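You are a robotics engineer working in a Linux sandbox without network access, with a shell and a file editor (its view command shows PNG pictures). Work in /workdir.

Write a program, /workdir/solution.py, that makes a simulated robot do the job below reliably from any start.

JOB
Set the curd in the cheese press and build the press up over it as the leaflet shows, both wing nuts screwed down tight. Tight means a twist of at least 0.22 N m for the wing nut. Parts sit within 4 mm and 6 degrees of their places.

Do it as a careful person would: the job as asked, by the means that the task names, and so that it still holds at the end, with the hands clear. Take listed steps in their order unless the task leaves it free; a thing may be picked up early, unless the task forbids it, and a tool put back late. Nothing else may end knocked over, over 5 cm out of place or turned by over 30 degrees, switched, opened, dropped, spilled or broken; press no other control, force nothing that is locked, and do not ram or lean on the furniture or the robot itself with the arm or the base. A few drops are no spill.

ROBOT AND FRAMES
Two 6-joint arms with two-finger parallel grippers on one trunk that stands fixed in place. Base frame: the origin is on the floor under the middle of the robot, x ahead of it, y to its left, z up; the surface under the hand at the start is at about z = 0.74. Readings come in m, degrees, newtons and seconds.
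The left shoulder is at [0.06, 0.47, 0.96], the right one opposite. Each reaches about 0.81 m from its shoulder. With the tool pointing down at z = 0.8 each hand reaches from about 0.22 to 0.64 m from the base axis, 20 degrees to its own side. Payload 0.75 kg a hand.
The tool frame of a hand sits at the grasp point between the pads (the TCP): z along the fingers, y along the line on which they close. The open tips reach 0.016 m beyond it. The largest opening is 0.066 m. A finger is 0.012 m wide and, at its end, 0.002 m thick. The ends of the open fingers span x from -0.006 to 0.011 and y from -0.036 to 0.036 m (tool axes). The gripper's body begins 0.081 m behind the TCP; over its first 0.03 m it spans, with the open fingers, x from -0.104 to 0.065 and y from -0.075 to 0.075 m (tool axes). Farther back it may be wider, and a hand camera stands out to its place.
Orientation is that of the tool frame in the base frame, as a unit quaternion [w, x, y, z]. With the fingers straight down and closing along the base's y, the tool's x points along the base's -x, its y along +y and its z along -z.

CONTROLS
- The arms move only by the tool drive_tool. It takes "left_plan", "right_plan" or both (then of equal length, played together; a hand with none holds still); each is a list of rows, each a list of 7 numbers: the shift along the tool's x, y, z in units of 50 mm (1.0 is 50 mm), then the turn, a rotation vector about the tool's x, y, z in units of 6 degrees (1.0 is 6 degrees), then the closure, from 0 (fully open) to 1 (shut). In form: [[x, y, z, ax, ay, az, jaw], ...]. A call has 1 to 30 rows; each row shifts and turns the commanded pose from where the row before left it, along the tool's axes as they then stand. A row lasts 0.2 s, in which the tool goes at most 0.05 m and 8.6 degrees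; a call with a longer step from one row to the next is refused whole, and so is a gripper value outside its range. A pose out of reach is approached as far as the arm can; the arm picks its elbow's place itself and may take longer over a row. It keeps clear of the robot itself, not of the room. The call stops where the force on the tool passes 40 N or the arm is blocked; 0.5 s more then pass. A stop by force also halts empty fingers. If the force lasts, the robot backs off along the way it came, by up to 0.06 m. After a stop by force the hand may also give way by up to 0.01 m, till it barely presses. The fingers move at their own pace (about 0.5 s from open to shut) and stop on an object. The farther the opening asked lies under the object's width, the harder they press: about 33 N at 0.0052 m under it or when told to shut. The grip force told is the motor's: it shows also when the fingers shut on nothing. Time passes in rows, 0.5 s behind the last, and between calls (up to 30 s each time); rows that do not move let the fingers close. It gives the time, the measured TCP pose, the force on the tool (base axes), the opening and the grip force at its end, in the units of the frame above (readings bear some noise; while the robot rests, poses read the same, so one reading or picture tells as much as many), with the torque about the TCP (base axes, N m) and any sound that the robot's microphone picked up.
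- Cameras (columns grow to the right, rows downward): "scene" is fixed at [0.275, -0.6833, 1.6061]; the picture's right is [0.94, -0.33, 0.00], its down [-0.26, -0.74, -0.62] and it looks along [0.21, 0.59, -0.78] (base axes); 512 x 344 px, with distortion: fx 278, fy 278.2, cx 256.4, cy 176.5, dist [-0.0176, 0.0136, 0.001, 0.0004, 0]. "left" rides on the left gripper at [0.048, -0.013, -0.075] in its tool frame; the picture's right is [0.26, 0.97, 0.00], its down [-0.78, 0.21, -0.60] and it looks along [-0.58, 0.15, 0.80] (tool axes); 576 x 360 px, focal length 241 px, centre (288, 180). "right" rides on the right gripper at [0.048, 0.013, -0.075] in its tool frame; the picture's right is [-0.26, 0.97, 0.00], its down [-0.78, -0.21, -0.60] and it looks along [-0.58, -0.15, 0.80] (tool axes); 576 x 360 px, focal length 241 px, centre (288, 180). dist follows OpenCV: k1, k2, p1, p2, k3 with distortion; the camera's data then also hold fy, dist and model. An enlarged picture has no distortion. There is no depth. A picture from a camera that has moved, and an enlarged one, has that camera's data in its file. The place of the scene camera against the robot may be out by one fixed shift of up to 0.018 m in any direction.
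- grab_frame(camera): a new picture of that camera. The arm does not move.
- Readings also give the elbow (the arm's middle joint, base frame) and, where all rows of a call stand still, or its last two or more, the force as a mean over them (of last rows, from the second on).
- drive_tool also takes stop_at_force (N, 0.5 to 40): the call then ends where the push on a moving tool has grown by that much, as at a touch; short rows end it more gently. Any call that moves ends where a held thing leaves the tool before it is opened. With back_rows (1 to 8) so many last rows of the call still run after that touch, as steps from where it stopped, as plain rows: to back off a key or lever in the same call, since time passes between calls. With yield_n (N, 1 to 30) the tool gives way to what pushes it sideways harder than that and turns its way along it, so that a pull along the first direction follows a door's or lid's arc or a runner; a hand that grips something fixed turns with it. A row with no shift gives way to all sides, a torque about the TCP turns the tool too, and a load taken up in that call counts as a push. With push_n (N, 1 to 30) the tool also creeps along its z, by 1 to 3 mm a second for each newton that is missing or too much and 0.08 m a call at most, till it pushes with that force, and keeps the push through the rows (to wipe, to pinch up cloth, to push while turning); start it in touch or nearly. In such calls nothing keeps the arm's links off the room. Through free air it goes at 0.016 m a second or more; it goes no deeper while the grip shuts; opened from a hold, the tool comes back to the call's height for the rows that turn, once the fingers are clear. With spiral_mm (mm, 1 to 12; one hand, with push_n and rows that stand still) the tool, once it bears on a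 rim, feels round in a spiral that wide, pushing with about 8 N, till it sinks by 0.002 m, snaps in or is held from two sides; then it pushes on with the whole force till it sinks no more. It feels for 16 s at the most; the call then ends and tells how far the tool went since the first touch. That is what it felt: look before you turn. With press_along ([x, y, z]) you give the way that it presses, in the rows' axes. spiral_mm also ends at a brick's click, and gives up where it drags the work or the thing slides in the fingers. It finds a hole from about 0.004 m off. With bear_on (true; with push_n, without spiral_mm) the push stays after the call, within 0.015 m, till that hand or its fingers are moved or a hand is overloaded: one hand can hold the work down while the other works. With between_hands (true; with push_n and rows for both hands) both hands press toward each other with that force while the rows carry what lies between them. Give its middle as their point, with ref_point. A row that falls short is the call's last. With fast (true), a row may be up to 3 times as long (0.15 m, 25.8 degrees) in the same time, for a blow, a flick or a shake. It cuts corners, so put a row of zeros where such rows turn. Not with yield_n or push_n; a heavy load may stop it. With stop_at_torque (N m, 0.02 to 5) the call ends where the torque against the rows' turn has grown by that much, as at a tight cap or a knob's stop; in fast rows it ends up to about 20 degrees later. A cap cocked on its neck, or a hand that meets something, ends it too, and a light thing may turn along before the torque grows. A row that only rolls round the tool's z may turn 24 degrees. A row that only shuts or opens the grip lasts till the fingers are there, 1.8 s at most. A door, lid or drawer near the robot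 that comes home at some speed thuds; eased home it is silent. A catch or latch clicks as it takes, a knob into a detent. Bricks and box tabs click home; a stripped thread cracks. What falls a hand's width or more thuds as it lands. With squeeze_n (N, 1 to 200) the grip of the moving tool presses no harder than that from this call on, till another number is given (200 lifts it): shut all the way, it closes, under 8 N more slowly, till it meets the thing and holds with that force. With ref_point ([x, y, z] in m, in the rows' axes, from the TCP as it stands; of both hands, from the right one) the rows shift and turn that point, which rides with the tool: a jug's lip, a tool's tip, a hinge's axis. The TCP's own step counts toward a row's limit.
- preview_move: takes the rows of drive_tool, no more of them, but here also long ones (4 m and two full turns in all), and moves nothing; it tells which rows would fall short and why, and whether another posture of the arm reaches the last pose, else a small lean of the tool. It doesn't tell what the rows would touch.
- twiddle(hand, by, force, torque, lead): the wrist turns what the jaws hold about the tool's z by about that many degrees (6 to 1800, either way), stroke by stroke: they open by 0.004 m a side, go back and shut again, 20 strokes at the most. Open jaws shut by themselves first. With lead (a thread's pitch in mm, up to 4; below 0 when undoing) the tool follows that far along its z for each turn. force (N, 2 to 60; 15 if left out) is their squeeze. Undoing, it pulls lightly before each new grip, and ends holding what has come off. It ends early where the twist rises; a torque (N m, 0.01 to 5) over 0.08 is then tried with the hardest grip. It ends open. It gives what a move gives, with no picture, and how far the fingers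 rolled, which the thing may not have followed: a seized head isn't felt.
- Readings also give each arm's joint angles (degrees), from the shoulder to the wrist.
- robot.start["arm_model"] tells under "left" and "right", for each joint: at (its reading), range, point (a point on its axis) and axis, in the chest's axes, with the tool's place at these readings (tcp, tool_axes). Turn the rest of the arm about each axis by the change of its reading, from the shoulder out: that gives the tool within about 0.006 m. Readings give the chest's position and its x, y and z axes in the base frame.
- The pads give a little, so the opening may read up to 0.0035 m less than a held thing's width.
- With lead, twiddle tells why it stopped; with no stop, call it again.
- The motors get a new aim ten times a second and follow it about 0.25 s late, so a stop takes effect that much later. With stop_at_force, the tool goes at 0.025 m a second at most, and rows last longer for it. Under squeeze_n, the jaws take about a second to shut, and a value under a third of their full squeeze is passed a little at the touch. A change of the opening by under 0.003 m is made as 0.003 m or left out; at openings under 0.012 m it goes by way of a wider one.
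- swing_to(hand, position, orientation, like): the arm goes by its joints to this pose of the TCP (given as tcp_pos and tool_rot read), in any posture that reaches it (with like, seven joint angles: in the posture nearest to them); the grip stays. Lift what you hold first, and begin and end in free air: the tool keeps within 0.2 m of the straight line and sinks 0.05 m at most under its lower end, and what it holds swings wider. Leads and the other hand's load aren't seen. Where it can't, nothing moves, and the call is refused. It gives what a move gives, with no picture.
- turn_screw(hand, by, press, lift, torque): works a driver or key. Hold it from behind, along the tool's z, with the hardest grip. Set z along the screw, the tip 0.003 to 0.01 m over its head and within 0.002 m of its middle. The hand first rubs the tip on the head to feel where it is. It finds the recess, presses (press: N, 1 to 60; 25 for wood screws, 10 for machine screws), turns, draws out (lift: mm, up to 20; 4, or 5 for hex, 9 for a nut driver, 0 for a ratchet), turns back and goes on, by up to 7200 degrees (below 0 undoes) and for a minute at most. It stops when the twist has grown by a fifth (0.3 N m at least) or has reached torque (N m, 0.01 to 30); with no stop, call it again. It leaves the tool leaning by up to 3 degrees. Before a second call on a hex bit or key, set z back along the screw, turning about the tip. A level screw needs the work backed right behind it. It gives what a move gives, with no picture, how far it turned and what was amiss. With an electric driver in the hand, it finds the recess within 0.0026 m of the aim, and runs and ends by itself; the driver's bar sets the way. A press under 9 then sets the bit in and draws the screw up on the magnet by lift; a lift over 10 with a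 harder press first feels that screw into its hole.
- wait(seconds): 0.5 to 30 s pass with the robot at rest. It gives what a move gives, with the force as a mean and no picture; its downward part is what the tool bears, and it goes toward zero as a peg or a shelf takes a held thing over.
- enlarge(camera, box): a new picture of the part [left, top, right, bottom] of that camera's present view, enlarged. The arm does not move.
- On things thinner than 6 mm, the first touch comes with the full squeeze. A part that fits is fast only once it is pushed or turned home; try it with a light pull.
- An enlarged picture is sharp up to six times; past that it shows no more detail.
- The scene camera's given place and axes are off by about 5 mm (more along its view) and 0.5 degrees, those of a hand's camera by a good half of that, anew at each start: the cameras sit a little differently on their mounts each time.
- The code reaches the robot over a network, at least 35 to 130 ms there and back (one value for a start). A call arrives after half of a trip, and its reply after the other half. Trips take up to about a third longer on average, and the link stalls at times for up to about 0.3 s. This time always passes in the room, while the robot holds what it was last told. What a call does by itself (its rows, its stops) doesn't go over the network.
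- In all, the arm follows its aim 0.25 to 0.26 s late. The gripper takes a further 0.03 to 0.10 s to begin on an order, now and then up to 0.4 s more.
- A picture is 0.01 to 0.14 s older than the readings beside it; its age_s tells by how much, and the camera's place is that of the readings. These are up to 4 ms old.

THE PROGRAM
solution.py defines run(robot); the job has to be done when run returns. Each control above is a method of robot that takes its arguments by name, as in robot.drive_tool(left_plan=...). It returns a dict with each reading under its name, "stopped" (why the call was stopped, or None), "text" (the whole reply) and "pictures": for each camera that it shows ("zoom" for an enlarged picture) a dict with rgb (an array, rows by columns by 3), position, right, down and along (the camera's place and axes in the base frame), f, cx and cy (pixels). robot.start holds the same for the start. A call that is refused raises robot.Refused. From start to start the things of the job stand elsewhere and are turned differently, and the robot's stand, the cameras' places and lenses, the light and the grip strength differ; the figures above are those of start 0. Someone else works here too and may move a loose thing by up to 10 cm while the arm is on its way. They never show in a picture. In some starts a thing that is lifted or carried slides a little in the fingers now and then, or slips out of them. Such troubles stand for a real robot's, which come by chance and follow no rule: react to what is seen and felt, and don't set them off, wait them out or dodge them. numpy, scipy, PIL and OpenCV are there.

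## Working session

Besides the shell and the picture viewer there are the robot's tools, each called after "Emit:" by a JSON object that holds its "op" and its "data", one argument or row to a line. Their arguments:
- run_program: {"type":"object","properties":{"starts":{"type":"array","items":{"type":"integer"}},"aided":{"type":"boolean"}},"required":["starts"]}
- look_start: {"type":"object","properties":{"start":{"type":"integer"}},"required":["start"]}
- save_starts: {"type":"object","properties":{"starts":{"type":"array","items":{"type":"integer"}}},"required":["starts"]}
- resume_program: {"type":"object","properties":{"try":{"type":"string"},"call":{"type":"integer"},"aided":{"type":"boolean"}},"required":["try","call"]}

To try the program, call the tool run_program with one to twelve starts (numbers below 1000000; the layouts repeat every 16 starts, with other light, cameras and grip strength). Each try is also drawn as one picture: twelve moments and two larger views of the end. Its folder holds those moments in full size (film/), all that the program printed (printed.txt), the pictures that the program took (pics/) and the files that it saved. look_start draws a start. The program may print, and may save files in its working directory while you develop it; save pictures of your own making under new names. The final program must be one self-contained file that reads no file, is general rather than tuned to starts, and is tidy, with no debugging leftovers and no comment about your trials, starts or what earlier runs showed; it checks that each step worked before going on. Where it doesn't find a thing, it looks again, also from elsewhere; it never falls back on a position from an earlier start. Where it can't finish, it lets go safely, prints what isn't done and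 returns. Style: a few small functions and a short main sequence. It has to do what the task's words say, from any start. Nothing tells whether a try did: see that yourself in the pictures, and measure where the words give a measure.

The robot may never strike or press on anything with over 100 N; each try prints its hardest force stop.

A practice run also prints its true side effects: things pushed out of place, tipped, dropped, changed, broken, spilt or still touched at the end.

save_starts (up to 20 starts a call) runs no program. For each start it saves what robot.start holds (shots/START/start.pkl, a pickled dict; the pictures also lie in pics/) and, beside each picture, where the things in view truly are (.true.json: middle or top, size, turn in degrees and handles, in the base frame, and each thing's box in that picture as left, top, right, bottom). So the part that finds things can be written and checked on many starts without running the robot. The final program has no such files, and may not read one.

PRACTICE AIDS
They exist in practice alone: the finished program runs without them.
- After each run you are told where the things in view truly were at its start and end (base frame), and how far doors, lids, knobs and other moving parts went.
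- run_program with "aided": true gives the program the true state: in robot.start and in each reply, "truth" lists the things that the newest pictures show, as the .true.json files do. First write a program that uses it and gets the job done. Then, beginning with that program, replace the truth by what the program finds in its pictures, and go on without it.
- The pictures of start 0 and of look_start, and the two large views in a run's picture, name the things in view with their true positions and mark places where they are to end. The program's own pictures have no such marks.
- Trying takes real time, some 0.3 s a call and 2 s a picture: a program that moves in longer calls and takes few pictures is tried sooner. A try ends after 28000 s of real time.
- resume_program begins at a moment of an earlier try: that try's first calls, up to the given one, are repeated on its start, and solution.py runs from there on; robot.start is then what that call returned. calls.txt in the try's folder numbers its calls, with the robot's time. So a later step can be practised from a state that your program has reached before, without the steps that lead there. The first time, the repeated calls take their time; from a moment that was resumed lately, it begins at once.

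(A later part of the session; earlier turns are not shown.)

```bash
cd /workdir; grep -v '^  o[0-9]' runs/030_start1/log.txt | cut -c1-150 | sed -n '141,$p' | grep -v STOPPED | awk 'NR%3==0 || /sighted|TRUTH|TROUBLE|True/' | head -120; echo ----; cat runs/030_start1/printed.txt; ls runs/030_start1/film; tail -5 runs/030_start1/calls.txt | cut -c1-300
```

```text
  twist False [-0.11  0.19  0.4 ] went 7.9
  stroke right 0 from z 224.8 yaw -23 False F [1.  1.4 1.1] call 1910
  twist False [ 0.13 -0.15  0.44] went 6.5
  stroke right 0 from z 225.0 yaw -36 False F [1.5 1.3 0.5] call 1955
  twist False [ 0.18 -0.09  0.46] went 7.9
  stroke right 0 from z 224.9 yaw -54 False F [-1.9 -2.4 -1.1] call 2002
  twist False [-0.03  0.22  0.44] went 5.1
  stroke right 0 from z 223.8 yaw 113 False F [0.9 1.  1.2] call 2050
  twist False [0.04 0.13 0.54] went 6.0
  stroke right 0 from z 224.7 yaw 104 False F [1.2 1.7 0.6] call 2095
  twist False [0.01 0.05 0.46] went 4.4
  stroke right 0 from z 225.0 yaw 98 False F [0.7 1.  0.7] call 2140
  twist False [-0.05  0.3   0.47] went 6.5
  stroke right 0 from z 224.8 yaw 92 False F [-4.9 -5.1 -2.6] call 2186
  twist False [ 0.01 -0.02  0.55] went 4.9
  stroke right 0 from z 224.8 yaw 87 False F [-3.2 -2.5 -2.5] call 2234
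  twist False [ 0.01 -0.02  0.54] went 4.5
  stroke right 0 from z 224.4 yaw 81 False F [-4.5 -3.2 -1.9] call 2279
TROUBLE a nut did not go down tight call 2280 in ['run', 'persist', 'screw_down']
  examined base True [388. -68.   0.] tilt 0 yaw 94 moved [ 1. -0.  0.] call 2286
SURVEY errors leaflet 29, board 1 call 2286 t 7022
  sighted nut foot 222.4 [-94.6   0.8 222.3] tilt 0.5 o157
  stroke right 0 from z 222.6 yaw 78 False F [1.  1.1 0.4] call 2310
  twist False [-0.09  0.1   0.52] went 2.3
  stroke right 0 from z 224.2 yaw 74 False F [0.9 0.7 0.6] call 2355
  twist False [0.06 0.03 0.56] went 5.5
  stroke right 0 from z 224.4 yaw 69 False F [0.7 1.5 0. ] call 2400
  twist False [ 0.08 -0.01  0.51] went 7.0
  stroke right 0 from z 224.3 yaw 63 False F [0.8 2.  0.1] call 2446
  twist False [ 0.05 -0.14  0.55] went 4.4
  stroke right 0 from z 224.7 yaw 50 False F [-6.4 -5.2 -2.2] call 2491
  twist False [ 0.11 -0.12  0.54] went 2.3
  stroke right 0 from z 224.9 yaw 41 False F [-0.8  0.7 -1.1] call 2538
  twist False [ 0.14 -0.03  0.55] went 4.8
  stroke right 0 from z 224.8 yaw 30 False F [-6.5 -4.9 -2.9] call 2585
  twist False [0.25 0.09 0.57] went 5.5
  stroke right 0 from z 224.9 yaw 18 False F [-5.3 -5.4 -3.3] call 2632
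  twist False [-0.11  0.14  0.59] went 3.4
  stroke right 0 from z 224.9 yaw 11 False F [ 1.2  1.1 -0.3] call 2677
  twist False [ 0.12 -0.14  0.59] went 5.5
  stroke right 0 from z 224.9 yaw 7 False F [6.2 6.  1.8] call 2726
  twist False [0.27 0.06 0.62] went 3.4
TROUBLE a nut did not go down tight call 2757 in ['run', 'persist', 'screw_down']
  examined base True [388. -68.   0.] tilt 0 yaw 94 moved [-1.  0.  0.] call 2762
  sighted nut foot 221.3 [-94.5   0.  221.2] tilt 0.5 o194
  twist False [ 0.12 -0.04  0.61] went 6.0
  stroke right 0 from z 223.1 yaw 2 False F [-0.5 -0.5  0. ] call 2800
  twist False [-0.11  0.11  0.58] went 5.4
  stroke right 0 from z 224.2 yaw -1 False F [ 1.2  0.8 -1.5] call 2845
  twist False [ 0.31 -0.05  0.59] went 4.8
  stroke right 0 from z 224.4 yaw -7 False F [ 0.1 -0.7 -1.7] call 2891
  twist False [0.07 0.04 0.65] went 4.7
  stroke right 0 from z 224.7 yaw -15 False F [0.8 1.4 1.8] call 2938
  twist False [0.08 0.07 0.59] went 6.7
  stroke right 0 from z 224.3 yaw -26 False F [1.  1.  1.2] call 2984
  twist False [-0.2   0.27  0.52] went 4.7
  stroke right 0 from z 224.5 yaw -37 False F [ 1.5  2.4 -1.1] call 3030
  twist False [-0.13  0.11  0.63] went 4.3
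  stroke right 0 from z 224.5 yaw -46 False F [0.8 1.1 0.4] call 3077
  twist False [-0.2   0.09  0.64] went 3.1
  stroke right 0 from z 222.8 yaw 126 False F [0.8 0.2 0. ] call 3123
  twist False [-0.02  0.11  0.63] went 3.2
  stroke right 0 from z 223.2 yaw 119 False F [-3.5 -2.4 -0.5] call 3168
  twist False [ 0.07 -0.09  0.67] went 4.1
  stroke right 0 from z 223.4 yaw 111 False F [-0.8 -1.2  0.1] call 3216
TROUBLE a nut did not go down tight call 3232 in ['run', 'persist', 'screw_down']
  examined base True [388. -68.   0.] tilt 0 yaw 94 moved [-0.  1.  0.] call 3238
  sighted nut foot 221.4 [-94.4  -0.4 221.3] tilt 0.4 o231
  twist False [ 0.05 -0.13  0.6 ] went 3.0
  stroke right 0 from z 223.0 yaw 107 False F [-5.2 -6.  -2.3] call 3291
  twist False [-0.08  0.09  0.38] went 2.5
  stroke right 0 from z 223.8 yaw 106 False F [ 1.7 -0.2  0.5] call 3336
  twist False [-0.12  0.34  0.69] went 4.8
  stroke right 0 from z 224.1 yaw 106 False F [-0.3  1.4  0.3] call 3384
  twist True [ 0.02 -0.05  0.71] went 3.4
  stroke right 0 from z 224.3 yaw 106 True F [-2.4 -1.6 -0.5] call 3400
  twist True [0.15 0.02 0.71] went 3.6
  stroke right 0 from z 224.5 yaw 105 True F [2.7 1.9 0. ] call 3415
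  twist True [ 0.08 -0.1   0.73] went 3.9
  stroke right 0 from z 224.2 yaw 104 True F [-2.1 -2.3 -1.5] call 3429
  twist True [ 0.07 -0.07  0.71] went 3.4
  stroke right 0 from z 224.1 yaw 103 True F [-3.  -1.9 -1.7] call 3460
  stroke right 0 from z 224.2 yaw 102 False F [-5.6 -5.4 -2.6] call 3475
  twist True [ 0.01 -0.04  0.71] went 3.4
  stroke right 0 from z 224.0 yaw 102 True F [-2.1 -1.9 -1.3] call 3490
  twist True [-0.04  0.04  0.73] went 5.3
  stroke right 0 from z 224.0 yaw 102 True F [-6.2 -5.9 -3. ] call 3505
  stroke right 0 from z 223.9 yaw 101 False F [-5.3 -5.  -2.3] call 3520
  twist True [ 0.03 -0.08  0.75] went 3.2
  stroke right 0 from z 224.0 yaw 101 True F [-5.4 -5.6 -2.4] call 3534
  twist False [ 0.01 -0.09  0.58] went 3.6
  stroke right 0 from z 223.9 yaw 101 False F [-3.4 -3.3 -2.2] call 3565
  twist False [-0.06  0.25  0.63] went 3.9
  twist True [-0.09  0.09  0.71] went 4.0
  stroke right 0 from z 224.1 yaw 100 True F [0.8 2.  0.1] call 3609
  twist True [ 0.   -0.05  0.71] went 4.3
  stroke right 0 from z 224.2 yaw 99 True F [-5.1 -5.2 -1.6] call 3640
  stroke right 0 from z 223.8 yaw 98 False F [-5.7 -4.9 -3.4] call 3656
  twist False [ 0.17 -0.17  0.51] went 3.8
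  twist True [ 0.09 -0.1   0.71] went 3.3
  stroke right 0 from z 224.3 yaw 97 True F [-5.2 -6.1 -1.9] call 3699
TROUBLE a nut did not go down tight call 3700 in ['run', 'persist', 'screw_down']
  examined base True [389. -68.   0.] tilt 0 yaw 93 moved [1. 1. 0.] call 3705
SURVEY errors leaflet 28, board 1 call 3705 t 10528
  sighted nut foot 221.5 [-95.    0.7 221.4] tilt 0.7 o268
  stroke right 0 from z 221.8 yaw 97 False F [-5.4 -5.  -0.5] call 3728
  twist False [ 0.04 -0.04  0.67] went 3.9
  stroke right 0 from z 223.2 yaw 96 False F [-5.6 -5.4 -2.9] call 3773
  twist True [ 0.15 -0.06  0.71] went 2.2
  stroke right 0 from z 223.6 yaw 96 True F [-4.3 -5.8 -4. ] call 3786
  twist False [ 0.01 -0.07  0.6 ] went 3.2
  stroke right 0 from z 223.6 yaw 95 False F [-1.6 -0.8  1.4] call 3816
  twist False [-0.01 -0.06  0.52] went 2.5
  stroke right 0 from z 224.4 yaw 94 False F [-0.4 -0.3 -1. ] call 3862
  twist False [ 0.06 -0.02  0.66] went 4.5
  stroke right 0 from z 223.7 yaw 92 False F [-0.1  0.6 -0.5] call 3908
  twist False [-0.07  0.22  0.68] went 4.1
  stroke right 0 from z 223.7 yaw 90 False F [-2.2 -2.3 -1.3] call 3956
  twist False [0.05 0.23 0.64] went 6.2
  stroke right 0 from z 223.6 yaw 88 False F [-5.1 -4.5 -2.7] call 4001
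----
00_0s.png
01_132s.png
02_360s.png
03_878s.png
04_1345s.png
05_1892s.png
06_2591s.png
07_3370s.png
08_4139s.png
09_5086s.png
10_6246s.png
11_6958s.png
4648 6953.1 s drive_tool
4649 6953.2 s enlarge
4650 6955.0 s drive_tool
4651 6957.8 s drive_tool
4652 6957.8 s grab_frame
```

View /workdir/runs/030_start1/film.png

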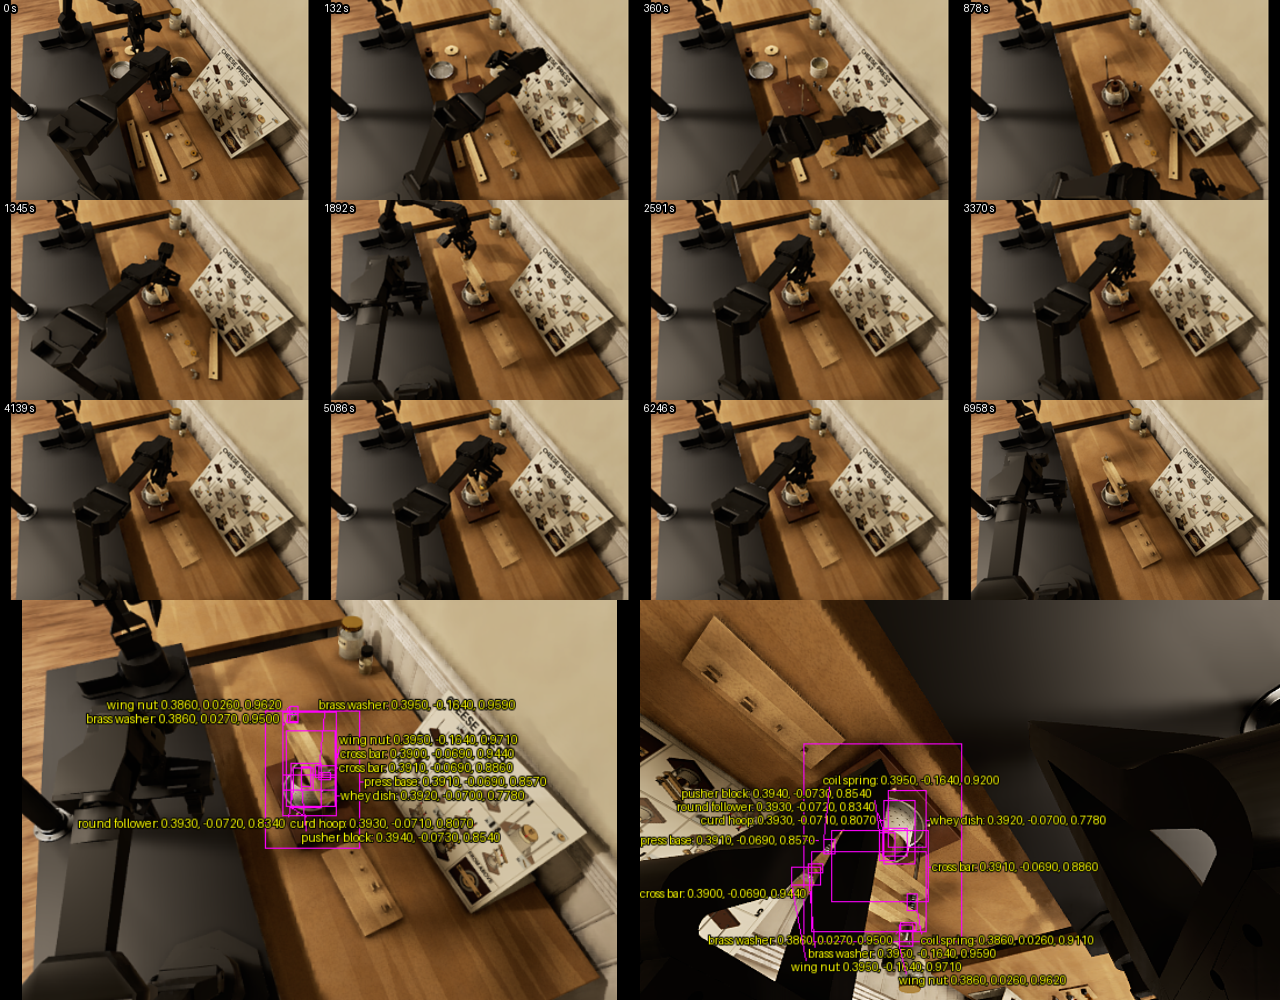

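```bash
cd /workdir; ls runs | tr '\n' ' '; for r in runs/022* runs/023*; do echo == $r; ls $r | grep -v '^o' | tr '\n' ' '; grep -v '^  o[0-9]' $r/log.txt | cut -c1-220 | tail -70; done
```

```text
002_start0 003_start11 004_start11 005_start0 006_start0 007_start10 007_start5 007_start9 008_start3 009_start12 009_start2 009_start23 009_start5 010_start0 010_start5 011_start5 012_start15 012_start6 013_start10 013_start3 014_start10 014_start13 014_start3 015_start3 015_start6 016_start3 016_start6 017_start3 017_start6 018_start3 019_start13 019_start3 019_start5 020_start13 020_start3 020_start5 020_start6 021_start3 022_start3 023_start3 024_start13 024_start3 024_start5 024_start6 025_start3 026_start1 026_start3 026_start5 026_start6 027_start16 027_start18 027_start20 027_start23 027_start24 027_start28 027_start30 027_start31 028_start1 028_start3 028_start5 028_start6 029_start3 030_start1 == runs/022_start3
calls.txt film film.png log.txt pics printed.txt solution.py    turned 179.16944584690475 torque [ 0.13 -0.18  0.12] force [-1.1 -1.6  3. ] z 0.25054483571496144 opening 0.0398
  nut z 0.22271269278746686 heading -92.3426999159482
2 opening 0.0398 torque [-0.03 -0.03  0.06] z 0.25116756826541775 spin -37.49108908396806
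   turned 179.70496394284868 torque [ 0.   -0.21  0.14] force [-1.5 -1.3  4.5] z 0.2507682447624564 opening 0.0398
  nut z 0.22204034462189215 heading 87.35995301759635
3 opening 0.0398 torque [ 0.14 -0.16  0.05] z 0.24677939123232995 spin -37.264353214779284
   turned 179.89348455358513 torque [ 0.2 -0.1  0.1] force [ 0.4 -2.1  2.5] z 0.24584769139017593 opening 0.0398
  nut z 0.22174205786141987 heading -92.89598504603727
4 opening 0.0398 torque [-0.09  0.08 -0.14] z 0.2456967527017595 spin -36.75193558445115
   turned 179.30278848363184 torque [ 0.12 -0.1   0.15] force [-2.1 -1.8  3.2] z 0.245003897088516 opening 0.0398
  nut z 0.2208334530211573 heading 87.58691387863823
5 opening 0.0398 torque [ 0.15 -0.05 -0.11] z 0.2463350320215847 spin -37.10708914300458
   turned 179.79789623562576 torque [0.17 0.08 0.11] force [-13.3 -16.9  -0.3] z 0.2458208274013397 opening 0.0398
  nut z 0.21998850806411785 heading -92.03241563606278
6 opening 0.0398 torque [-0.05  0.02  0.05] z 0.24640495874864343 spin -37.73592251101948
   turned 179.59834954023907 torque [0.16 0.02 0.08] force [-2.  -1.9  1.5] z 0.24566028422734687 opening 0.0398
  nut z 0.21938769305128047 heading 87.89994483431218
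7 opening 0.0398 torque [ 0.13 -0.33  0.04] z 0.24554594225036497 spin -37.48067914120447
   turned 179.70776349363254 torque [-0.03 -0.16  0.19] force [-3.2 -2.7  1.5] z 0.24455530852862517 opening 0.0398
  nut z 0.21870318365782115 heading -92.0922900147243
8 opening 0.0398 torque [ 0.13  0.16 -0.06] z 0.24527929382452174 spin -37.6089739274934
   turned 179.27934916437707 torque [-0.07 -0.24  0.1 ] force [-0.6 -1.4 -0.8] z 0.24481047811265133 opening 0.0398
  nut z 0.2180943282520631 heading 88.38149216482977
9 opening 0.0398 torque [-0.06  0.08 -0.09] z 0.2457224452238197 spin -37.75643726553449
   turned 179.86182401775545 torque [-0.04 -0.13  0.17] force [5.3 2.3 0.3] z 0.24514315494694883 opening 0.0398
  nut z 0.21742288664833975 heading -91.62414578802463
10 opening 0.0398 torque [-0.07  0.14 -0.02] z 0.2438315314329138 spin -38.172709235880845
   turned 179.20815475482937 torque [ 0.05 -0.27  0.13] force [-10.1 -11.3   0.6] z 0.24311247096057398 opening 0.0398
  nut z 0.21672671502645302 heading 88.81370853837578
11 opening 0.0398 torque [-0.12  0.17  0.07] z 0.242604706960605 spin -38.565475255555285
   turned 179.5056918095608 torque [ 0.02 -0.33  0.15] force [-1.3 -1.2  4.6] z 0.24180917448383676 opening 0.0398
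  nut z 0.21632815904387614 heading -91.12456728739713
12 opening 0.0398 torque [-0.13 -0.12 -0.07] z 0.24483419712132726 spin -38.70988193777448
   turned 179.38142382045987 torque [-0.15 -0.15  0.12] force [2.3 2.5 0.5] z 0.24467936358322717 opening 0.0398
  nut z 0.21571576175283091 heading 89.04612438761384
13 opening 0.0398 torque [0.08 0.02 0.13] z 0.2430004387079192 spin -38.749505934781524
  STOPPED call 572 drive_tool stopped in row 20 (right hand): the held thing left the tool; the commanded pose is now the measured one
   turned 141.63840797590825 torque [-0.01 -0.06 -0.15] force [1.6 2.9 1.7] z 0.2440338470589809 opening 0.007
time: 956.1
left_tcp_pos: [0.2875, 0.4214, 1.0902]
left_tool_rot: [-0.015, 0.004, 1.0, 0.003]
left_force: [-0.5, 0.5, -0.4]
left_torque: [0.0, 0.01, -0.05]
left_opening: 0.0406
left_grasp_force: 0.0
left_joint angles: [12.0, -22.5, 0.0, 106.8, 0.0, 97.5, 11.5]
left_elbow: [0.0009, 0.482, 1.2598]
right_tcp_pos: [0.3919, -0.0756, 0.984]
right_tool_rot: [-0.032, 0.402, 0.915, -0.021]
right_force: [1.6, 2.9, 1.7]
right_torque: [-0.01, -0.06, -0.15]
right_opening: 0.007
right_grasp_force: 33.0
right_joint angles: [48.9, 36.9, 0.0, 49.5, 2.8, 97.0, 96.5]
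right_elbow: [0.2101, -0.2981, 1.164]
right joints allow a turn about the tool's z of: [70.0, -270.0]
chest position: [-0.0, -0.0, 0.9601]
chest axes: [[1.0, 0.0, 0.0], [0.0, 1.0, 0.0], [0.0, 0.0, 1.0]]
stops so far: 1, the hardest at 40 N
stopped in row 20 (right hand): the held thing left the tool; the commanded pose is now the measured one
    more 141.99589670331574 1.1425112725924862 torque [-0.1  -0.02  0.21] opening 0.007
    more 143.6658934294085 0.9725145464997382 torque [-0.09 -0.01  0.18] opening 0.007
    more 145.1956084812357 0.9427994946725562 torque [-0.07  0.    0.17] opening 0.007
    more 146.63310055279894 1.0053074231093007 torque [ 0.05 -0.09  0.18] opening 0.007
    more 148.25114255077568 0.8872654251325542 torque [ 0.03 -0.08  0.17] opening 0.007
    more 149.9796328836669 0.6587750922413278 torque [ 0.04 -0.09  0.16] opening 0.007
    more 151.55125826533254 0.5871497105757157 torque [ 0.05 -0.11  0.15] opening 0.007
    more 153.05563289918746 0.5827750767207789 torque [-0.02  0.15  0.13] opening 0.007
  nut z 0.21532801779555766 heading -55.579532017305795
  TRUTH base [0.392, 0.031, 0.857] -94.0 0 [('dish', [-1.0, 1.0, 26.0], 0), ('hoop', [-2.0, -0.0, 30.0], 0), ('follower', [-2.0, 1.0, 78.0], 0), ('block', [-2.0, 1.0, 92.0], 0), ('bar', [0.0, 0.0, 135.0], 1), ('spring', 
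== runs/023_start3
calls.txt film film.png log.txt pics printed.txt solution.py   nut z 223.8 heading -92.9
0 turned 212.7 torque [ 0.01 -0.03  0.11] force [10.8 12.4  1.3] opening 0.0242 lag 0.57
  nut z 223.6 heading 82.9
1 turned 213.2 torque [-0.03  0.11  0.14] force [12.4 13.7  2.8] opening 0.0242 lag 0.20
  nut z 223.2 heading -101.4
2 turned 213.0 torque [0.03 0.07 0.15] force [ 2.3  3.2 -2.6] opening 0.0238 lag 0.39
  nut z 222.7 heading 72.7
3 turned 213.4 torque [-0.03  0.1   0.1 ] force [12.6 16.   2.4] opening 0.0242 lag 0.39
  nut z 222.1 heading -111.6
4 turned 213.3 torque [ 0.16 -0.01  0.09] force [ 0.3 -1.3 -5.6] opening 0.0242 lag 0.29
  nut z 221.6 heading 62.1
5 turned 213.0 torque [0.07 0.   0.14] force [ 8.8  9.3 -0.7] opening 0.0238 lag 0.44
  nut z 221.3 heading -119.4
6 turned 212.9 torque [-0.01  0.08  0.1 ] force [10.8 12.7  1. ] opening 0.0242 lag 0.68
  nut z 220.9 heading 55.9
7 turned 212.8 torque [-0.13 -0.01  0.14] force [13.1 13.3  3.1] opening 0.0242 lag 0.82
  nut z 219.9 heading -127.7
8 turned 213.1 torque [-0.13  0.02  0.12] force [8.9 8.4 1.6] opening 0.0246 lag 0.64
  nut z 219.4 heading 51.2
9 turned 213.3 torque [-0.05 -0.05  0.11] force [ 3.2  1.2 -1.3] opening 0.0242 lag 0.51
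  nut z 218.7 heading -134.0
10 turned 213.3 torque [-0.01  0.12  0.12] force [13.1 13.2  3.5] opening 0.0242 lag 0.35
  nut z 218.0 heading 41.8
11 turned 213.3 torque [-0.07  0.    0.09] force [7.5 6.7 1.7] opening 0.0242 lag 0.37
  nut z 217.4 heading -141.5
12 turned 213.5 torque [ 0.02 -0.13  0.11] force [ 5.9  6.6 -0.5] opening 0.0238 lag 0.26
  nut z 216.2 heading 33.4
  STOPPED call 579 drive_tool stopped in row 25 (right hand): the torque grew by the amount asked; the commanded pose is now the measured one
13 turned 86.8 torque [0.02 0.   0.12] force [2.9 4.1 1.3] opening 0.025 lag 0.00
    more 87.2 lag 1.08 torque [ 0.07 -0.01  0.54] force [-0.3 -0.2  0. ] opening 0.025
    more 88.3 lag 1.50 torque [-0.06  0.07  0.84] force [ 1.9 -0.1  1.2] opening 0.0254
    more 89.3 lag 1.93 torque [-0.11  0.12  0.89] force [10.5  9.5  6.1] opening 0.0261
    more 90.4 lag 2.37 torque [-0.08  0.08  1.17] force [6.3 5.9 4.1] opening 0.0269
    more 91.4 lag 2.88 torque [0.01 0.04 1.54] force [8.2 5.5 4.6] opening 0.0277
    more 93.0 lag 2.75 torque [-0.06  0.11  1.44] force [4.7 4.2 3.8] opening 0.0285
    more 93.5 lag 3.79 torque [-0.13  0.14  1.98] force [5.  3.6 2.5] opening 0.0285
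  nut z 212.8 heading -23.0
  TRUTH base [0.392, 0.032, 0.857] -94.0 0 [('dish', [-1.0, 1.0, 26.0], 0), ('hoop', [-2.0, -0.0, 30.0], 0), ('follower', [-3.0, 2.0, 78.0], 0), ('block', [-2.0, 1.0, 92.0], 0), ('bar', [-1.0, -0.0, 135.0], 1), ('spring'
```

```bash
cd /workdir; cat tools/x8.py; ls tools; cat shots/1/pics/*scene.true.json | head -c 3000
```

```text
def ERROR(a): return np.eye(4)
def run(robot):
    robot=Spy(robot); bench,extra=restore(robot); arm=bench.arms[1]
    nut=[t for t in bench.things if t.kind=='nut' and t.fitted][0]
    arm.grip(.055)
    def tool(h): return shift(*place_of(nut.pose))@turn(Z,h)@shift(0,0,.007)@turn(Y,180)@shift(-.0027,0,-.016)
    def start(): return min((heading(nut.pose)+70+a for a in(0,180)),key=lambda h:abs(angles_for(arm.shoulder,tool(h))[5]+110))
    go(bench,arm,shift(0,0,.03)@tool(start()))
    def see():
        v=look(bench,arm,corners_of(nut.solids,nut.pose,.01),nut,bench.base)
        s,P=best([locate(nut.solids,nut.pose@turn(Z,a),[v],spread_of(.7,2,.3,8)) for a in(0,)])[0]; nut.pose=shift(*place_of(P))@turn(Z,heading(P)); print('  nut z %.1f heading %.1f'%((P[2,3]-TABLE)*1e3,heading(P)))
    see(); arm.settle(shift(0,0,.015)@tool(start()))
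    for k in range(20):
        h=start(); arm.drive([angles_for(arm.shoulder,tool(h))],.03); arm.settle(tool(h),1.2*MM)
        arm.grip(.024); q0=arm.angles
        ok=arm.glide([tool(h-a) for a in np.linspace(0,214,8)[1:]],learn=0,stop_at_torque=.15)
        turned=arm.angles[5]-q0[5]; print(k,'turned %.1f'%turned,'torque',arm.torque,'force',arm.force,'opening',arm.opening,'lag %.2f'%(arm.aim[5]-arm.readings[5]))
        if not ok:
            for j in range(40):
                a=arm.aim.copy(); a[5]+=1.5; arm.send([(a,arm.closure)]*3); print('    more %.1f lag %.2f'%(arm.angles[5]-q0[5],arm.aim[5]-arm.readings[5]),'torque',arm.torque,'force',arm.force,'opening',arm.opening)
                if abs(arm.torque[2])>1.6: break
            turned=arm.angles[5]-q0[5]
        nut.pose=nut.pose@turn(Z,34-turned)
        arm.grip(.055); see()
        if not ok: break
    arm.glide([shift(0,0,.04)@arm.pose]); park(bench,arm); report(robot)
aid.py
build.py
dbg.py
dev.py
e1.py
e2.py
e3.py
e4.py
e5.py
ed.py
fake.py
g1.py
g10.py
g11.py
g12.py
g2.py
g3.py
g4.py
g5.py
g6.py
g7.py
g8.py
g9.py
gfit.py
h1.py
h10.py
h2.py
h3.py
h4.py
h5.py
h6.py
h7.py
h8.py
h9.py
lay.py
lg.sh
lib0.py
mont.py
s1.py
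s2.py
s3.py
s4.py
s5.py
s6.py
s7.py
s8.py
sv.py
t1.py
t10.py
t11.py
t12.py
t13.py
t14.py
t15.py
t16.py
t2.py
t3.py
t4.py
t5.py
t6.py
t7.py
t8.py
t9.py
x1.py
x10.py
x2.py
x3.py
x4.py
x5.py
x6.py
x7.py
x8.py
x9.py
{"time_s": 0.0, "things": [{"name": "press base", "centre": [0.392, -0.069, 0.857], "size": [0.26, 0.17, 0.233], "yaw": -86.0, "tilt": 0, "foot_top_z": [0.74, 0.973], "box": [213, 139, 291, 213]}, {"name": "whey dish", "centre": [0.271, 0.181, 0.752], "size": [0.14, 0.14, 0.024], "yaw": -89.0, "tilt": 0, "foot_top_z": [0.74, 0.764], "box": [170, 105, 204, 139]}, {"name": "curd hoop", "centre": [0.587, 0.068, 0.777], "size": [0.098, 0.098, 0.075], "yaw": 99.0, "tilt": 0, "foot_top_z": [0.74, 0.815], "box": [275, 98, 305, 135]}, {"name": "round follower", "centre": [0.373, 0.335, 0.756], "size": [0.089, 0.089, 0.032], "yaw": -43.0, "tilt": 0, "foot_top_z": [0.74, 0.772], "box": [195, 78, 219, 97]}, {"name": "pusher block", "centre": [0.231, 0.355, 0.762], "size": [0.044, 0.042, 0.045], "yaw": -173.0, "tilt": 0, "foot_top_z": [0.74, 0.785], "box": [161, 81, 176, 98]}, {"name": "cross bar", "centre": [0.224, -0.275, 0.749], "size": [0.236, 0.034, 0.018], "yaw": -93.0, "tilt": 0, "foot_top_z": [0.74, 0.758], "box": [199, 205, 232, 290]}, {"name": "coil spring", "centre": [0.541, -0.06, 0.76], "size": [0.018, 0.018, 0.04], "yaw": -9.0, "tilt": 0, "foot_top_z": [0.74, 0.78], "box": [288, 147, 294, 157]}, {"name": "coil spring", "centre": [0.524, -0.023, 0.76], "size": [0.018, 0.018, 0.04], "yaw": 0.0, "tilt": 0, "foot_top_z": [0.74, 0.78], "box": [279, 139, 284, 150]}, {"name": "cross bar", "centre": [0.284, -0.36, 0.749], "size": [0.236, 0.034, 0.018], "yaw": -89.0, "tilt": 0, "foot_top_z": [0.74, 0.758], "box": [225, 225, 268, 315]}, {"name": "brass washer", "centre":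 [0.449, -0.36, 0.757], "size": [0.026, 0.026, 0.003], "yaw": -84.0, "tilt": 0, "foot_top_z": [0.756, 0.759], "box": [298, 240, 308, 250]}, {"name": "brass washer", "centre": [0.454, -0.415, 0.757], "size": [0.026, 0.026, 0.003], "yaw": -84.0, "tilt": 0, "foot_top_z": [0.756, 0.759], "box": [309, 258, 319, 268]}, {"name": "wing nut", "centre": [0.42, -0.496, 0.748], "size": [0.041, 0.017, 0.021], "yaw": -109.0, "tilt": 90, "foot_top_z": [0.74, 0.757], "box": [310, 290, 320, 308]}, {"name": "wing nut", "centre": [0.381, -0.299, 0.756], "size": [0.041, 0.017, 0.021], "yaw": 10.0, "tilt": 90, "foot_top_z": [0.748, 0.765], "box": [265, 229, 280, 239]}, {"name": "press parts board", "centre": [0.422, -0.343, 0.751], "size": [0.22, 0.1, 0.022], "yaw": -84.0, "tilt": 0, "foot_top_z": [0.74, 0.762], "box": [257, 205, 328, 290]}, {"name": "leaflet", "centre": [0.69, -0.277, 0.873], "size": [0.42, 0.193, 0.265], "yaw": -87.0, "tilt": 0, "foot_top_z": [0.74, 1.005], "box": [304, 78, 479, 273]}]}
```

```bash
cd /workdir; tail -1 runs/022_start3/log.txt; tail -1 runs/023_start3/log.txt; grep TRUTH runs/030_start1/log.txt; head -12 runs/022_start3/log.txt | cut -c1-300; grep -n 'TRUTH' runs/020_start3/log.txt | tail -2; ls pics | head -50
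```

```text
  TRUTH base [0.392, 0.031, 0.857] -94.0 0 [('dish', [-1.0, 1.0, 26.0], 0), ('hoop', [-2.0, -0.0, 30.0], 0), ('follower', [-2.0, 1.0, 78.0], 0), ('block', [-2.0, 1.0, 92.0], 0), ('bar', [0.0, 0.0, 135.0], 1), ('spring', [-94.0, 0.0, 157.0], 1), ('bar', [1.0, 1.0, 193.0], 1), ('washer', [81.0, 11.0, 211.0], 1), ('washer', [-94.0, 0.0, 215.0], 1), ('nut', [95.0, 1.0, 215.0], 0)]
  TRUTH base [0.392, 0.032, 0.857] -94.0 0 [('dish', [-1.0, 1.0, 26.0], 0), ('hoop', [-2.0, -0.0, 30.0], 0), ('follower', [-3.0, 2.0, 78.0], 0), ('block', [-2.0, 1.0, 92.0], 0), ('bar', [-1.0, -0.0, 135.0], 1), ('spring', [95.0, 1.0, 153.0], 1), ('spring', [-95.0, 0.0, 157.0], 1), ('bar', [1.0, 0.0, 193.0], 1), ('washer', [81.0, 11.0, 211.0], 1), ('washer', [-95.0, -1.0, 215.0], 1), ('nut', [95.0, 1.0, 214.0], 0)]
  TRUTH [0.392, -0.069] -86.0 washer[94, -1, 213]/0 nut[94, -1, 223]/0 nut[-95, 0, 223]/0 t 1288
  TRUTH [0.391, -0.069] -87.0 nut[-95, 0, 212]/0 washer[95, -1, 217]/2 nut[95, -1, 221]/0 t 12606
[ 50.33  49.31  34.91   0.    95.78 -36.87]
  o1 nut match 0.68 step [-0.26 -0.28  1.63 -0.68  0.05 -0.38]
  nut z 0.22453970444197568 heading -93.17726306261747
0 opening 0.0398 torque [-0.1   0.26  0.13] z 0.24839838058035335 spin -36.34940446275316
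   turned 180.05960519536256 torque [0.1  0.04 0.15] force [-1.9 -2.6  0.3] z 0.2476535032767485 opening 0.0398
  o2 nut match 0.55 step [ 0.    0.71 -1.57 -0.57  0.25  0.14]
  nut z 0.22296608567732146 heading 86.90319631115655
1 opening 0.0398 torque [ 0.24 -0.07 -0.07] z 0.2514690009023015 spin -36.603379568507634
   turned 179.16944584690475 torque [ 0.13 -0.18  0.12] force [-1.1 -1.6  3. ] z 0.25054483571496144 opening 0.0398
  o3 nut match 0.60 step [-0.14  0.13 -0.25 -0.21  0.01 -0.08]
  nut z 0.22271269278746686 heading -92.3426999159482
2 opening 0.0398 torque [-0.03 -0.03  0.06] z 0.25116756826541775 spin -37.49108908396806
all_scene.png
cal.pkl
flaws15.pkl
flaws6.pkl
m.png
m1.png
m2.png
sight10.pkl
sight13.pkl
sight3.pkl
springs.pklgrep: runs/020_start3/log.txt: No such file or directory
```

```bash
cd /workdir; for s in 1 3 5 6; do echo == $s; grep -E 'TRUTH|TROUBLE|END|SURVEY' runs/028_start$s/log.txt | cut -c1-200; done; cat tools/build.py tools/ed.py tools/lg.sh
```

```text
== 1
SURVEY errors leaflet ?, board ?, dish 1, hoop 0, follower 1, bar 2, bar 2, block 1, washer 1, washer 2, spring 1, nut 2, nut 1, spring 324 call 223 t 562
  TRUTH [0.392, -0.069] -86.0 dish[0, 1, 26]/0 t 619
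  TRUTH [0.392, -0.069] -86.0 dish[0, 1, 26]/0 hoop[0, 2, 30]/0 t 691
TROUBLE the follower is not where it was call 304 in ['persist', 'fit_part', 'take', 'lost']
SURVEY errors leaflet 44, board 1, bar 2, bar 1, block 1, washer 1, washer 2, spring 1, nut 2, nut 1, spring 324, follower 97 call 319 t 728
  TRUTH [0.392, -0.069] -86.0 dish[0, 1, 26]/0 hoop[-1, 2, 30]/0 follower[0, 3, 78]/0 t 786
  TRUTH [0.392, -0.069] -86.0 hoop[-1, 2, 30]/0 follower[0, 3, 78]/0 block[1, 3, 92]/0 t 845
  TRUTH [0.392, -0.069] -86.0 follower[0, 3, 78]/0 block[1, 3, 92]/0 bar[-1, 0, 137]/0 t 984
TROUBLE the right arm cannot go straight there call 518 in ['persist', 'fit_part', 'seat', 'glide']
SURVEY errors leaflet 28, board 1, bar 2, washer 1, washer 2, spring 261, nut 2, nut 1, spring 324 call 540 t 1059
  TRUTH [0.392, -0.069] -86.0 block[1, 3, 92]/0 bar[-1, 0, 135]/1 spring[-96, 0, 154]/1 t 1132
TROUBLE the spring is not where it was call 597 in ['persist', 'fit_part', 'take', 'lost']
SURVEY errors leaflet ?, board ?, bar 2, washer 1, washer 2, nut 2, nut 1, spring 303 call 622 t 1212
TROUBLE the spring is not where it was call 625 in ['persist', 'fit_part', 'take', 'lost']
SURVEY errors leaflet ?, board ?, bar 2, washer 1, washer 2, nut 2, nut 1, spring 0 call 697 t 1383
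  TRUTH [0.392, -0.069] -86.0 bar[-1, 0, 137]/0 spring[-95, 0, 155]/0 spring[94, -1, 155]/0 t 1479
  TRUTH [0.392, -0.069] -86.0 spring[-95, 0, 155]/0 spring[94, -1, 155]/0 bar[-1, -1, 195]/0 t 1592
  TRUTH [0.392, -0.069] -86.0 spring[-95, 0, 155]/0 bar[1, 0, 195]/0 washer[-94, 0, 213]/0 t 1658
  TRUTH [0.392, -0.069] -86.0 bar[-1, -1, 195]/0 washer[-96, 0, 213]/0 washer[94, -1, 213]/0 t 1740
TROUBLE the nut is not where it was call 905 in ['persist', 'fit_part', 'take', 'lost']
SURVEY errors leaflet 28, board 0, nut 2, nut 1 call 919 t 1788
TROUBLE the nut is not where it was call 922 in ['persist', 'fit_part', 'take', 'lost']
SURVEY errors leaflet 28, board 1, nut 1, nut 1 call 935 t 1832
  TRUTH [0.392, -0.069] -86.0 washer[-96, 0, 213]/0 washer[94, -1, 213]/0 nut[-95, 0, 223]/0 t 1883
TROUBLE the nut was missed by the fingers call 983 in ['persist', 'fit_part', 'take', 'lost']
SURVEY errors leaflet ?, board ?, nut 18 call 996 t 1943
TROUBLE the nut does not come to lie so that it can be taken to its place call 1096 in ['run', 'persist', 'fit_part']
SURVEY errors leaflet ?, board ?, nut 103 call 1102 t 2137
TROUBLE the nut was missed by the fingers call 1188 in ['persist', 'fit_part', 'take', 'lost']
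SURVEY errors leaflet ?, board ?, nut 95 call 1201 t 2290
TROUBLE the nut does not come to lie so that it can be taken to its place call 1307 in ['run', 'persist', 'fit_part']
SURVEY errors leaflet ?, board ?, nut 102 call 1312 t 2458
TROUBLE the nut does not come to lie so that it can be taken to its place call 1422 in ['run', 'persist', 'fit_part']
SURVEY errors leaflet ?, board ?, nut 102 call 1427 t 2619
TROUBLE the nut does not come to lie so that it can be taken to its place call 1531 in ['run', 'persist', 'fit_part']
SURVEY errors leaflet ?, board ?, nut 103 call 1536 t 2793
TROUBLE the nut does not come to lie so that it can be taken to its place call 1640 in ['run', 'persist', 'fit_part']
SURVEY errors leaflet ?, board ?, nut 103 call 1645 t 2957
TROUBLE the nut does not come to lie so that it can be taken to its place call 1748 in ['run', 'persist', 'fit_part']
  TRUTH [0.392, -0.069] -86.0 washer[-96, 0, 213]/0 washer[94, -1, 213]/0 nut[-95, 0, 223]/0 t 3119
END [1751] t 3119
== 3
TROUBLE the right arm was stopped on its way call 68 in ['measure_leaflet', 'views_of', 'go', 'travel']
  TRUTH [0.393, 0.031] -93.0 t 197
END [72] t 197
== 5
SURVEY errors leaflet ?, board ?, dish 2, hoop 2, follower 3, bar 2, bar 3, block 3, washer 3, washer 3, spring 240, spring 354, nut 3, nut 2 call 223 t 579
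TROUBLE the dish slipped out of the fingers call 234 in ['travel', 'drive', 'send', 'lost']
SURVEY errors leaflet ?, board ?, hoop 2, follower 2, bar 3, bar 3, block 2, washer 3, washer 4, spring 239, spring 353, nut 3, nut 2, dish 8 call 247 t 633
  TRUTH [0.424, 0.018] -88.0 dish[0, 0, 26]/0 t 682
TROUBLE the hoop did not go in call 398 in ['run', 'persist', 'fit_part', 'seat']
SURVEY errors leaflet ?, board 2, hoop 273, follower 3, bar 2, bar 2, block 3, washer 2, washer 3, spring 240, spring 354, nut 2, nut 1 call 416 t 915
TROUBLE the hoop did not go in call 543 in ['run', 'persist', 'fit_part', 'seat']
SURVEY errors leaflet ?, board 2, hoop 275, follower 3, bar 2, bar 3, block 3, washer 3, washer 3, spring 240, spring 354, nut 3, nut 2 call 561 t 1152
  TRUTH [0.424, 0.018] -88.0 dish[-1, 1, 26]/0 hoop[0, 1, 30]/0 t 1206
  TRUTH [0.424, 0.018] -88.0 dish[-1, 1, 26]/0 hoop[0, 1, 30]/0 follower[0, 1, 78]/0 t 1263
  TRUTH [0.424, 0.018] -88.0 hoop[0, 1, 30]/0 follower[1, 2, 78]/0 block[0, 2, 92]/0 t 1316
  TRUTH [0.424, 0.018] -88.0 follower[1, 2, 78]/0 block[1, 2, 92]/0 bar[1, -1, 137]/0 t 1461
TROUBLE the spring is not where it was call 753 in ['persist', 'fit_part', 'take', 'lost']
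SURVEY errors leaflet ?, board ?, bar 2, washer 2, washer 3, spring 240, nut 2, nut 1, spring 2 call 768 t 1510
  TRUTH [0.424, 0.018] -88.0 block[0, 2, 92]/0 bar[1, -1, 136]/0 spring[-95, -1, 155]/0 t 1621
TROUBLE no hand can take a spring to its place call 837 in ['run', 'persist', 'fit_part', 'plan_step']
SURVEY errors leaflet ?, board ?, bar 3, washer 2, washer 2, spring 241, nut 2, nut 2 call 842 t 1642
TROUBLE no hand can take a spring to its place call 842 in ['run', 'persist', 'fit_part', 'plan_step']
SURVEY errors leaflet ?, board ?, bar 2, washer 2, washer 2, spring 241, nut 2, nut 1 call 847 t 1661
TROUBLE no hand can take a spring to its place call 847 in ['run', 'persist', 'fit_part', 'plan_step']
SURVEY errors leaflet ?, board ?, bar 2, washer 2, washer 2, spring 241, nut 2, nut 1 call 852 t 1682
TROUBLE no hand can take a spring to its place call 852 in ['run', 'persist', 'fit_part', 'plan_step']
SURVEY errors leaflet ?, board ?, bar 2, washer 2, washer 2, spring 240, nut 2, nut 1 call 857 t 1706
TROUBLE no hand can take a spring to its place call 857 in ['run', 'persist', 'fit_part', 'plan_step']
SURVEY errors leaflet ?, board ?, bar 2, washer 2, washer 2, spring 240, nut 2, nut 1 call 862 t 1728
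TROUBLE no hand can take a spring to its place call 862 in ['run', 'persist', 'fit_part', 'plan_step']
SURVEY errors leaflet ?, board ?, bar 2, washer 2, washer 2, spring 241, nut 2, nut 1 call 867 t 1748
TROUBLE no hand can take a spring to its place call 867 in ['run', 'persist', 'fit_part', 'plan_step']
SURVEY errors leaflet ?, board ?, bar 2, washer 2, washer 2, spring 241, nut 2, nut 1 call 872 t 1769
TROUBLE no hand can take a spring to its place call 872 in ['run', 'persist', 'fit_part', 'plan_step']
  TRUTH [0.424, 0.018] -88.0 block[0, 2, 92]/0 bar[1, -1, 136]/0 spring[-95, -1, 155]/0 t 1782
END [875] t 1782
== 6
TROUBLE a spring is not to be found call 258 in ['run', 'take_stock', 'persist', 'survey']
SURVEY errors leaflet ?, board ?, dish 2, hoop 2, follower 3, bar 4, bar 1, block 4, washer 3, washer 3, spring 1, nut 2, nut 4 call 258 t 692
SURVEY errors leaflet ?, board ?, dish 2, hoop 2, follower 3, bar 4, bar 2, block 5, washer 3, washer 2, spring 0, nut 2, nut 3, spring 338 call 305 t 774
SURVEY errors leaflet ?, board ?, dish 2, hoop 2, follower 3, bar 4, bar 2, block 5, washer 3, washer 2, spring 0, nut 2, nut 3, spring 338 call 305 t 774
  TRUTH [0.422, -0.016] -88.0 dish[-1, 1, 26]/0 t 824
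  TRUTH [0.422, -0.016] -88.0 dish[-1, 1, 26]/0 hoop[-1, 2, 30]/0 t 903
  TRUTH [0.422, -0.016] -88.0 dish[-1, 1, 26]/0 hoop[-1, 2, 30]/0 follower[-1, 3, 78]/0 t 961
TROUBLE the left arm cannot go straight there call 438 in ['fit_part', 'seat', 'settle', 'glide']
SURVEY errors leaflet 13, board 3, bar 4, bar 1, block 457, washer 3, washer 3, spring 1, nut 2, nut 4, spring 338 call 457 t 1033
  TRUTH [0.422, -0.016] -88.0 hoop[-2, 0, 30]/0 follower[-2, 1, 78]/0 block[-3, 1, 92]/0 t 1082
  TRUTH [0.422, -0.016] -88.0 follower[-2, 1, 78]/0 block[-3, 1, 92]/0 bar[0, 1, 137]/0 t 1152
  TRUTH [0.422, -0.016] -88.0 block[-3, 1, 92]/0 bar[0, 1, 137]/0 spring[-95, -2, 155]/0 t 1248
TROUBLE the spring is not where it was call 600 in ['persist', 'fit_part', 'take', 'lost']
SURVEY errors leaflet ?, board ?, bar 4, washer 2, washer 2, nut 1, nut 3, spring 65 call 617 t 1305
TROUBLE the spring is not where it was call 620 in ['persist', 'fit_part', 'take', 'lost']
SURVEY errors leaflet ?, board ?, bar 4, washer 3, washer 3, nut 2, nut 3, spring 17 call 649 t 1396
TROUBLE no hand can take a spring to its place call 649 in ['run', 'persist', 'fit_part', 'plan_step']
SURVEY errors leaflet ?, board ?, bar 4, washer 3, washer 3, nut 2, nut 3, spring 17 call 655 t 1421
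TROUBLE no hand can take a spring to its place call 655 in ['run', 'persist', 'fit_part', 'plan_step']
SURVEY errors leaflet ?, board ?, bar 4, washer 3, washer 2, nut 2, nut 3, spring 17 call 660 t 1444
TROUBLE no hand can take a spring to its place call 660 in ['run', 'persist', 'fit_part', 'plan_step']
SURVEY errors leaflet ?, board ?, bar 4, washer 3, washer 2, nut 1, nut 3, spring 16 call 665 t 1467
TROUBLE no hand can take a spring to its place call 665 in ['run', 'persist', 'fit_part', 'plan_step']
SURVEY errors leaflet ?, board ?, bar 4, washer 3, washer 2, nut 2, nut 3, spring 17 call 670 t 1491
TROUBLE no hand can take a spring to its place call 670 in ['run', 'persist', 'fit_part', 'plan_step']
SURVEY errors leaflet ?, board ?, bar 3, washer 3, washer 2, nut 2, nut 3, spring 18 call 675 t 1513
TROUBLE no hand can take a spring to its place call 675 in ['run', 'persist', 'fit_part', 'plan_step']
  TRUTH [0.422, -0.016] -88.0 block[-3, 1, 92]/0 bar[0, 1, 137]/0 spring[-95, -2, 155]/0 t 1527
END [678] t 1527
import glob,sys,base64
args=[a for a in sys.argv[1:] if not a.endswith('.pkl')]; cks=[a for a in sys.argv[1:] if a.endswith('.pkl')]
src=''.join(open(f).read() for f in sorted(glob.glob('/workdir/src/*.py')))
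for f in args: src+='\n\n'+open(f).read()
if args: src+='\nCHECKPOINT=%r\n'%(base64.b64encode(open(cks[0],'rb').read()) if cks else None)
open('/workdir/solution.py','w').write(src); compile(src,'solution.py','exec'); print(len(src.splitlines()),'lines')
def edit(p,*pairs):
    p='/workdir/'+p; s=open(p).read()
    for a,b in pairs:
        assert a in s,(p,a); s=s.replace(a,b)
    open(p,'w').write(s)
def between(p,a,b,new):
    p='/workdir/'+p; s=open(p).read(); i=s.index(a); j=s.index(b,i+1) if b else len(s); open(p,'w').write(s[:i]+new+s[j:])
#!/bin/bash
# lg.sh RUN [FROM] [HIDE]: log from the first line that matches, without overlays
f=/workdir/runs/$1/log.txt
awk "/${2:-.}/{f=1} f" $f | grep -v -E "${3:-^  o[0-9]+ }" | sed -e 's/drive_tool stopped//' -e 's/  */ /g' | cut -c1-230
```

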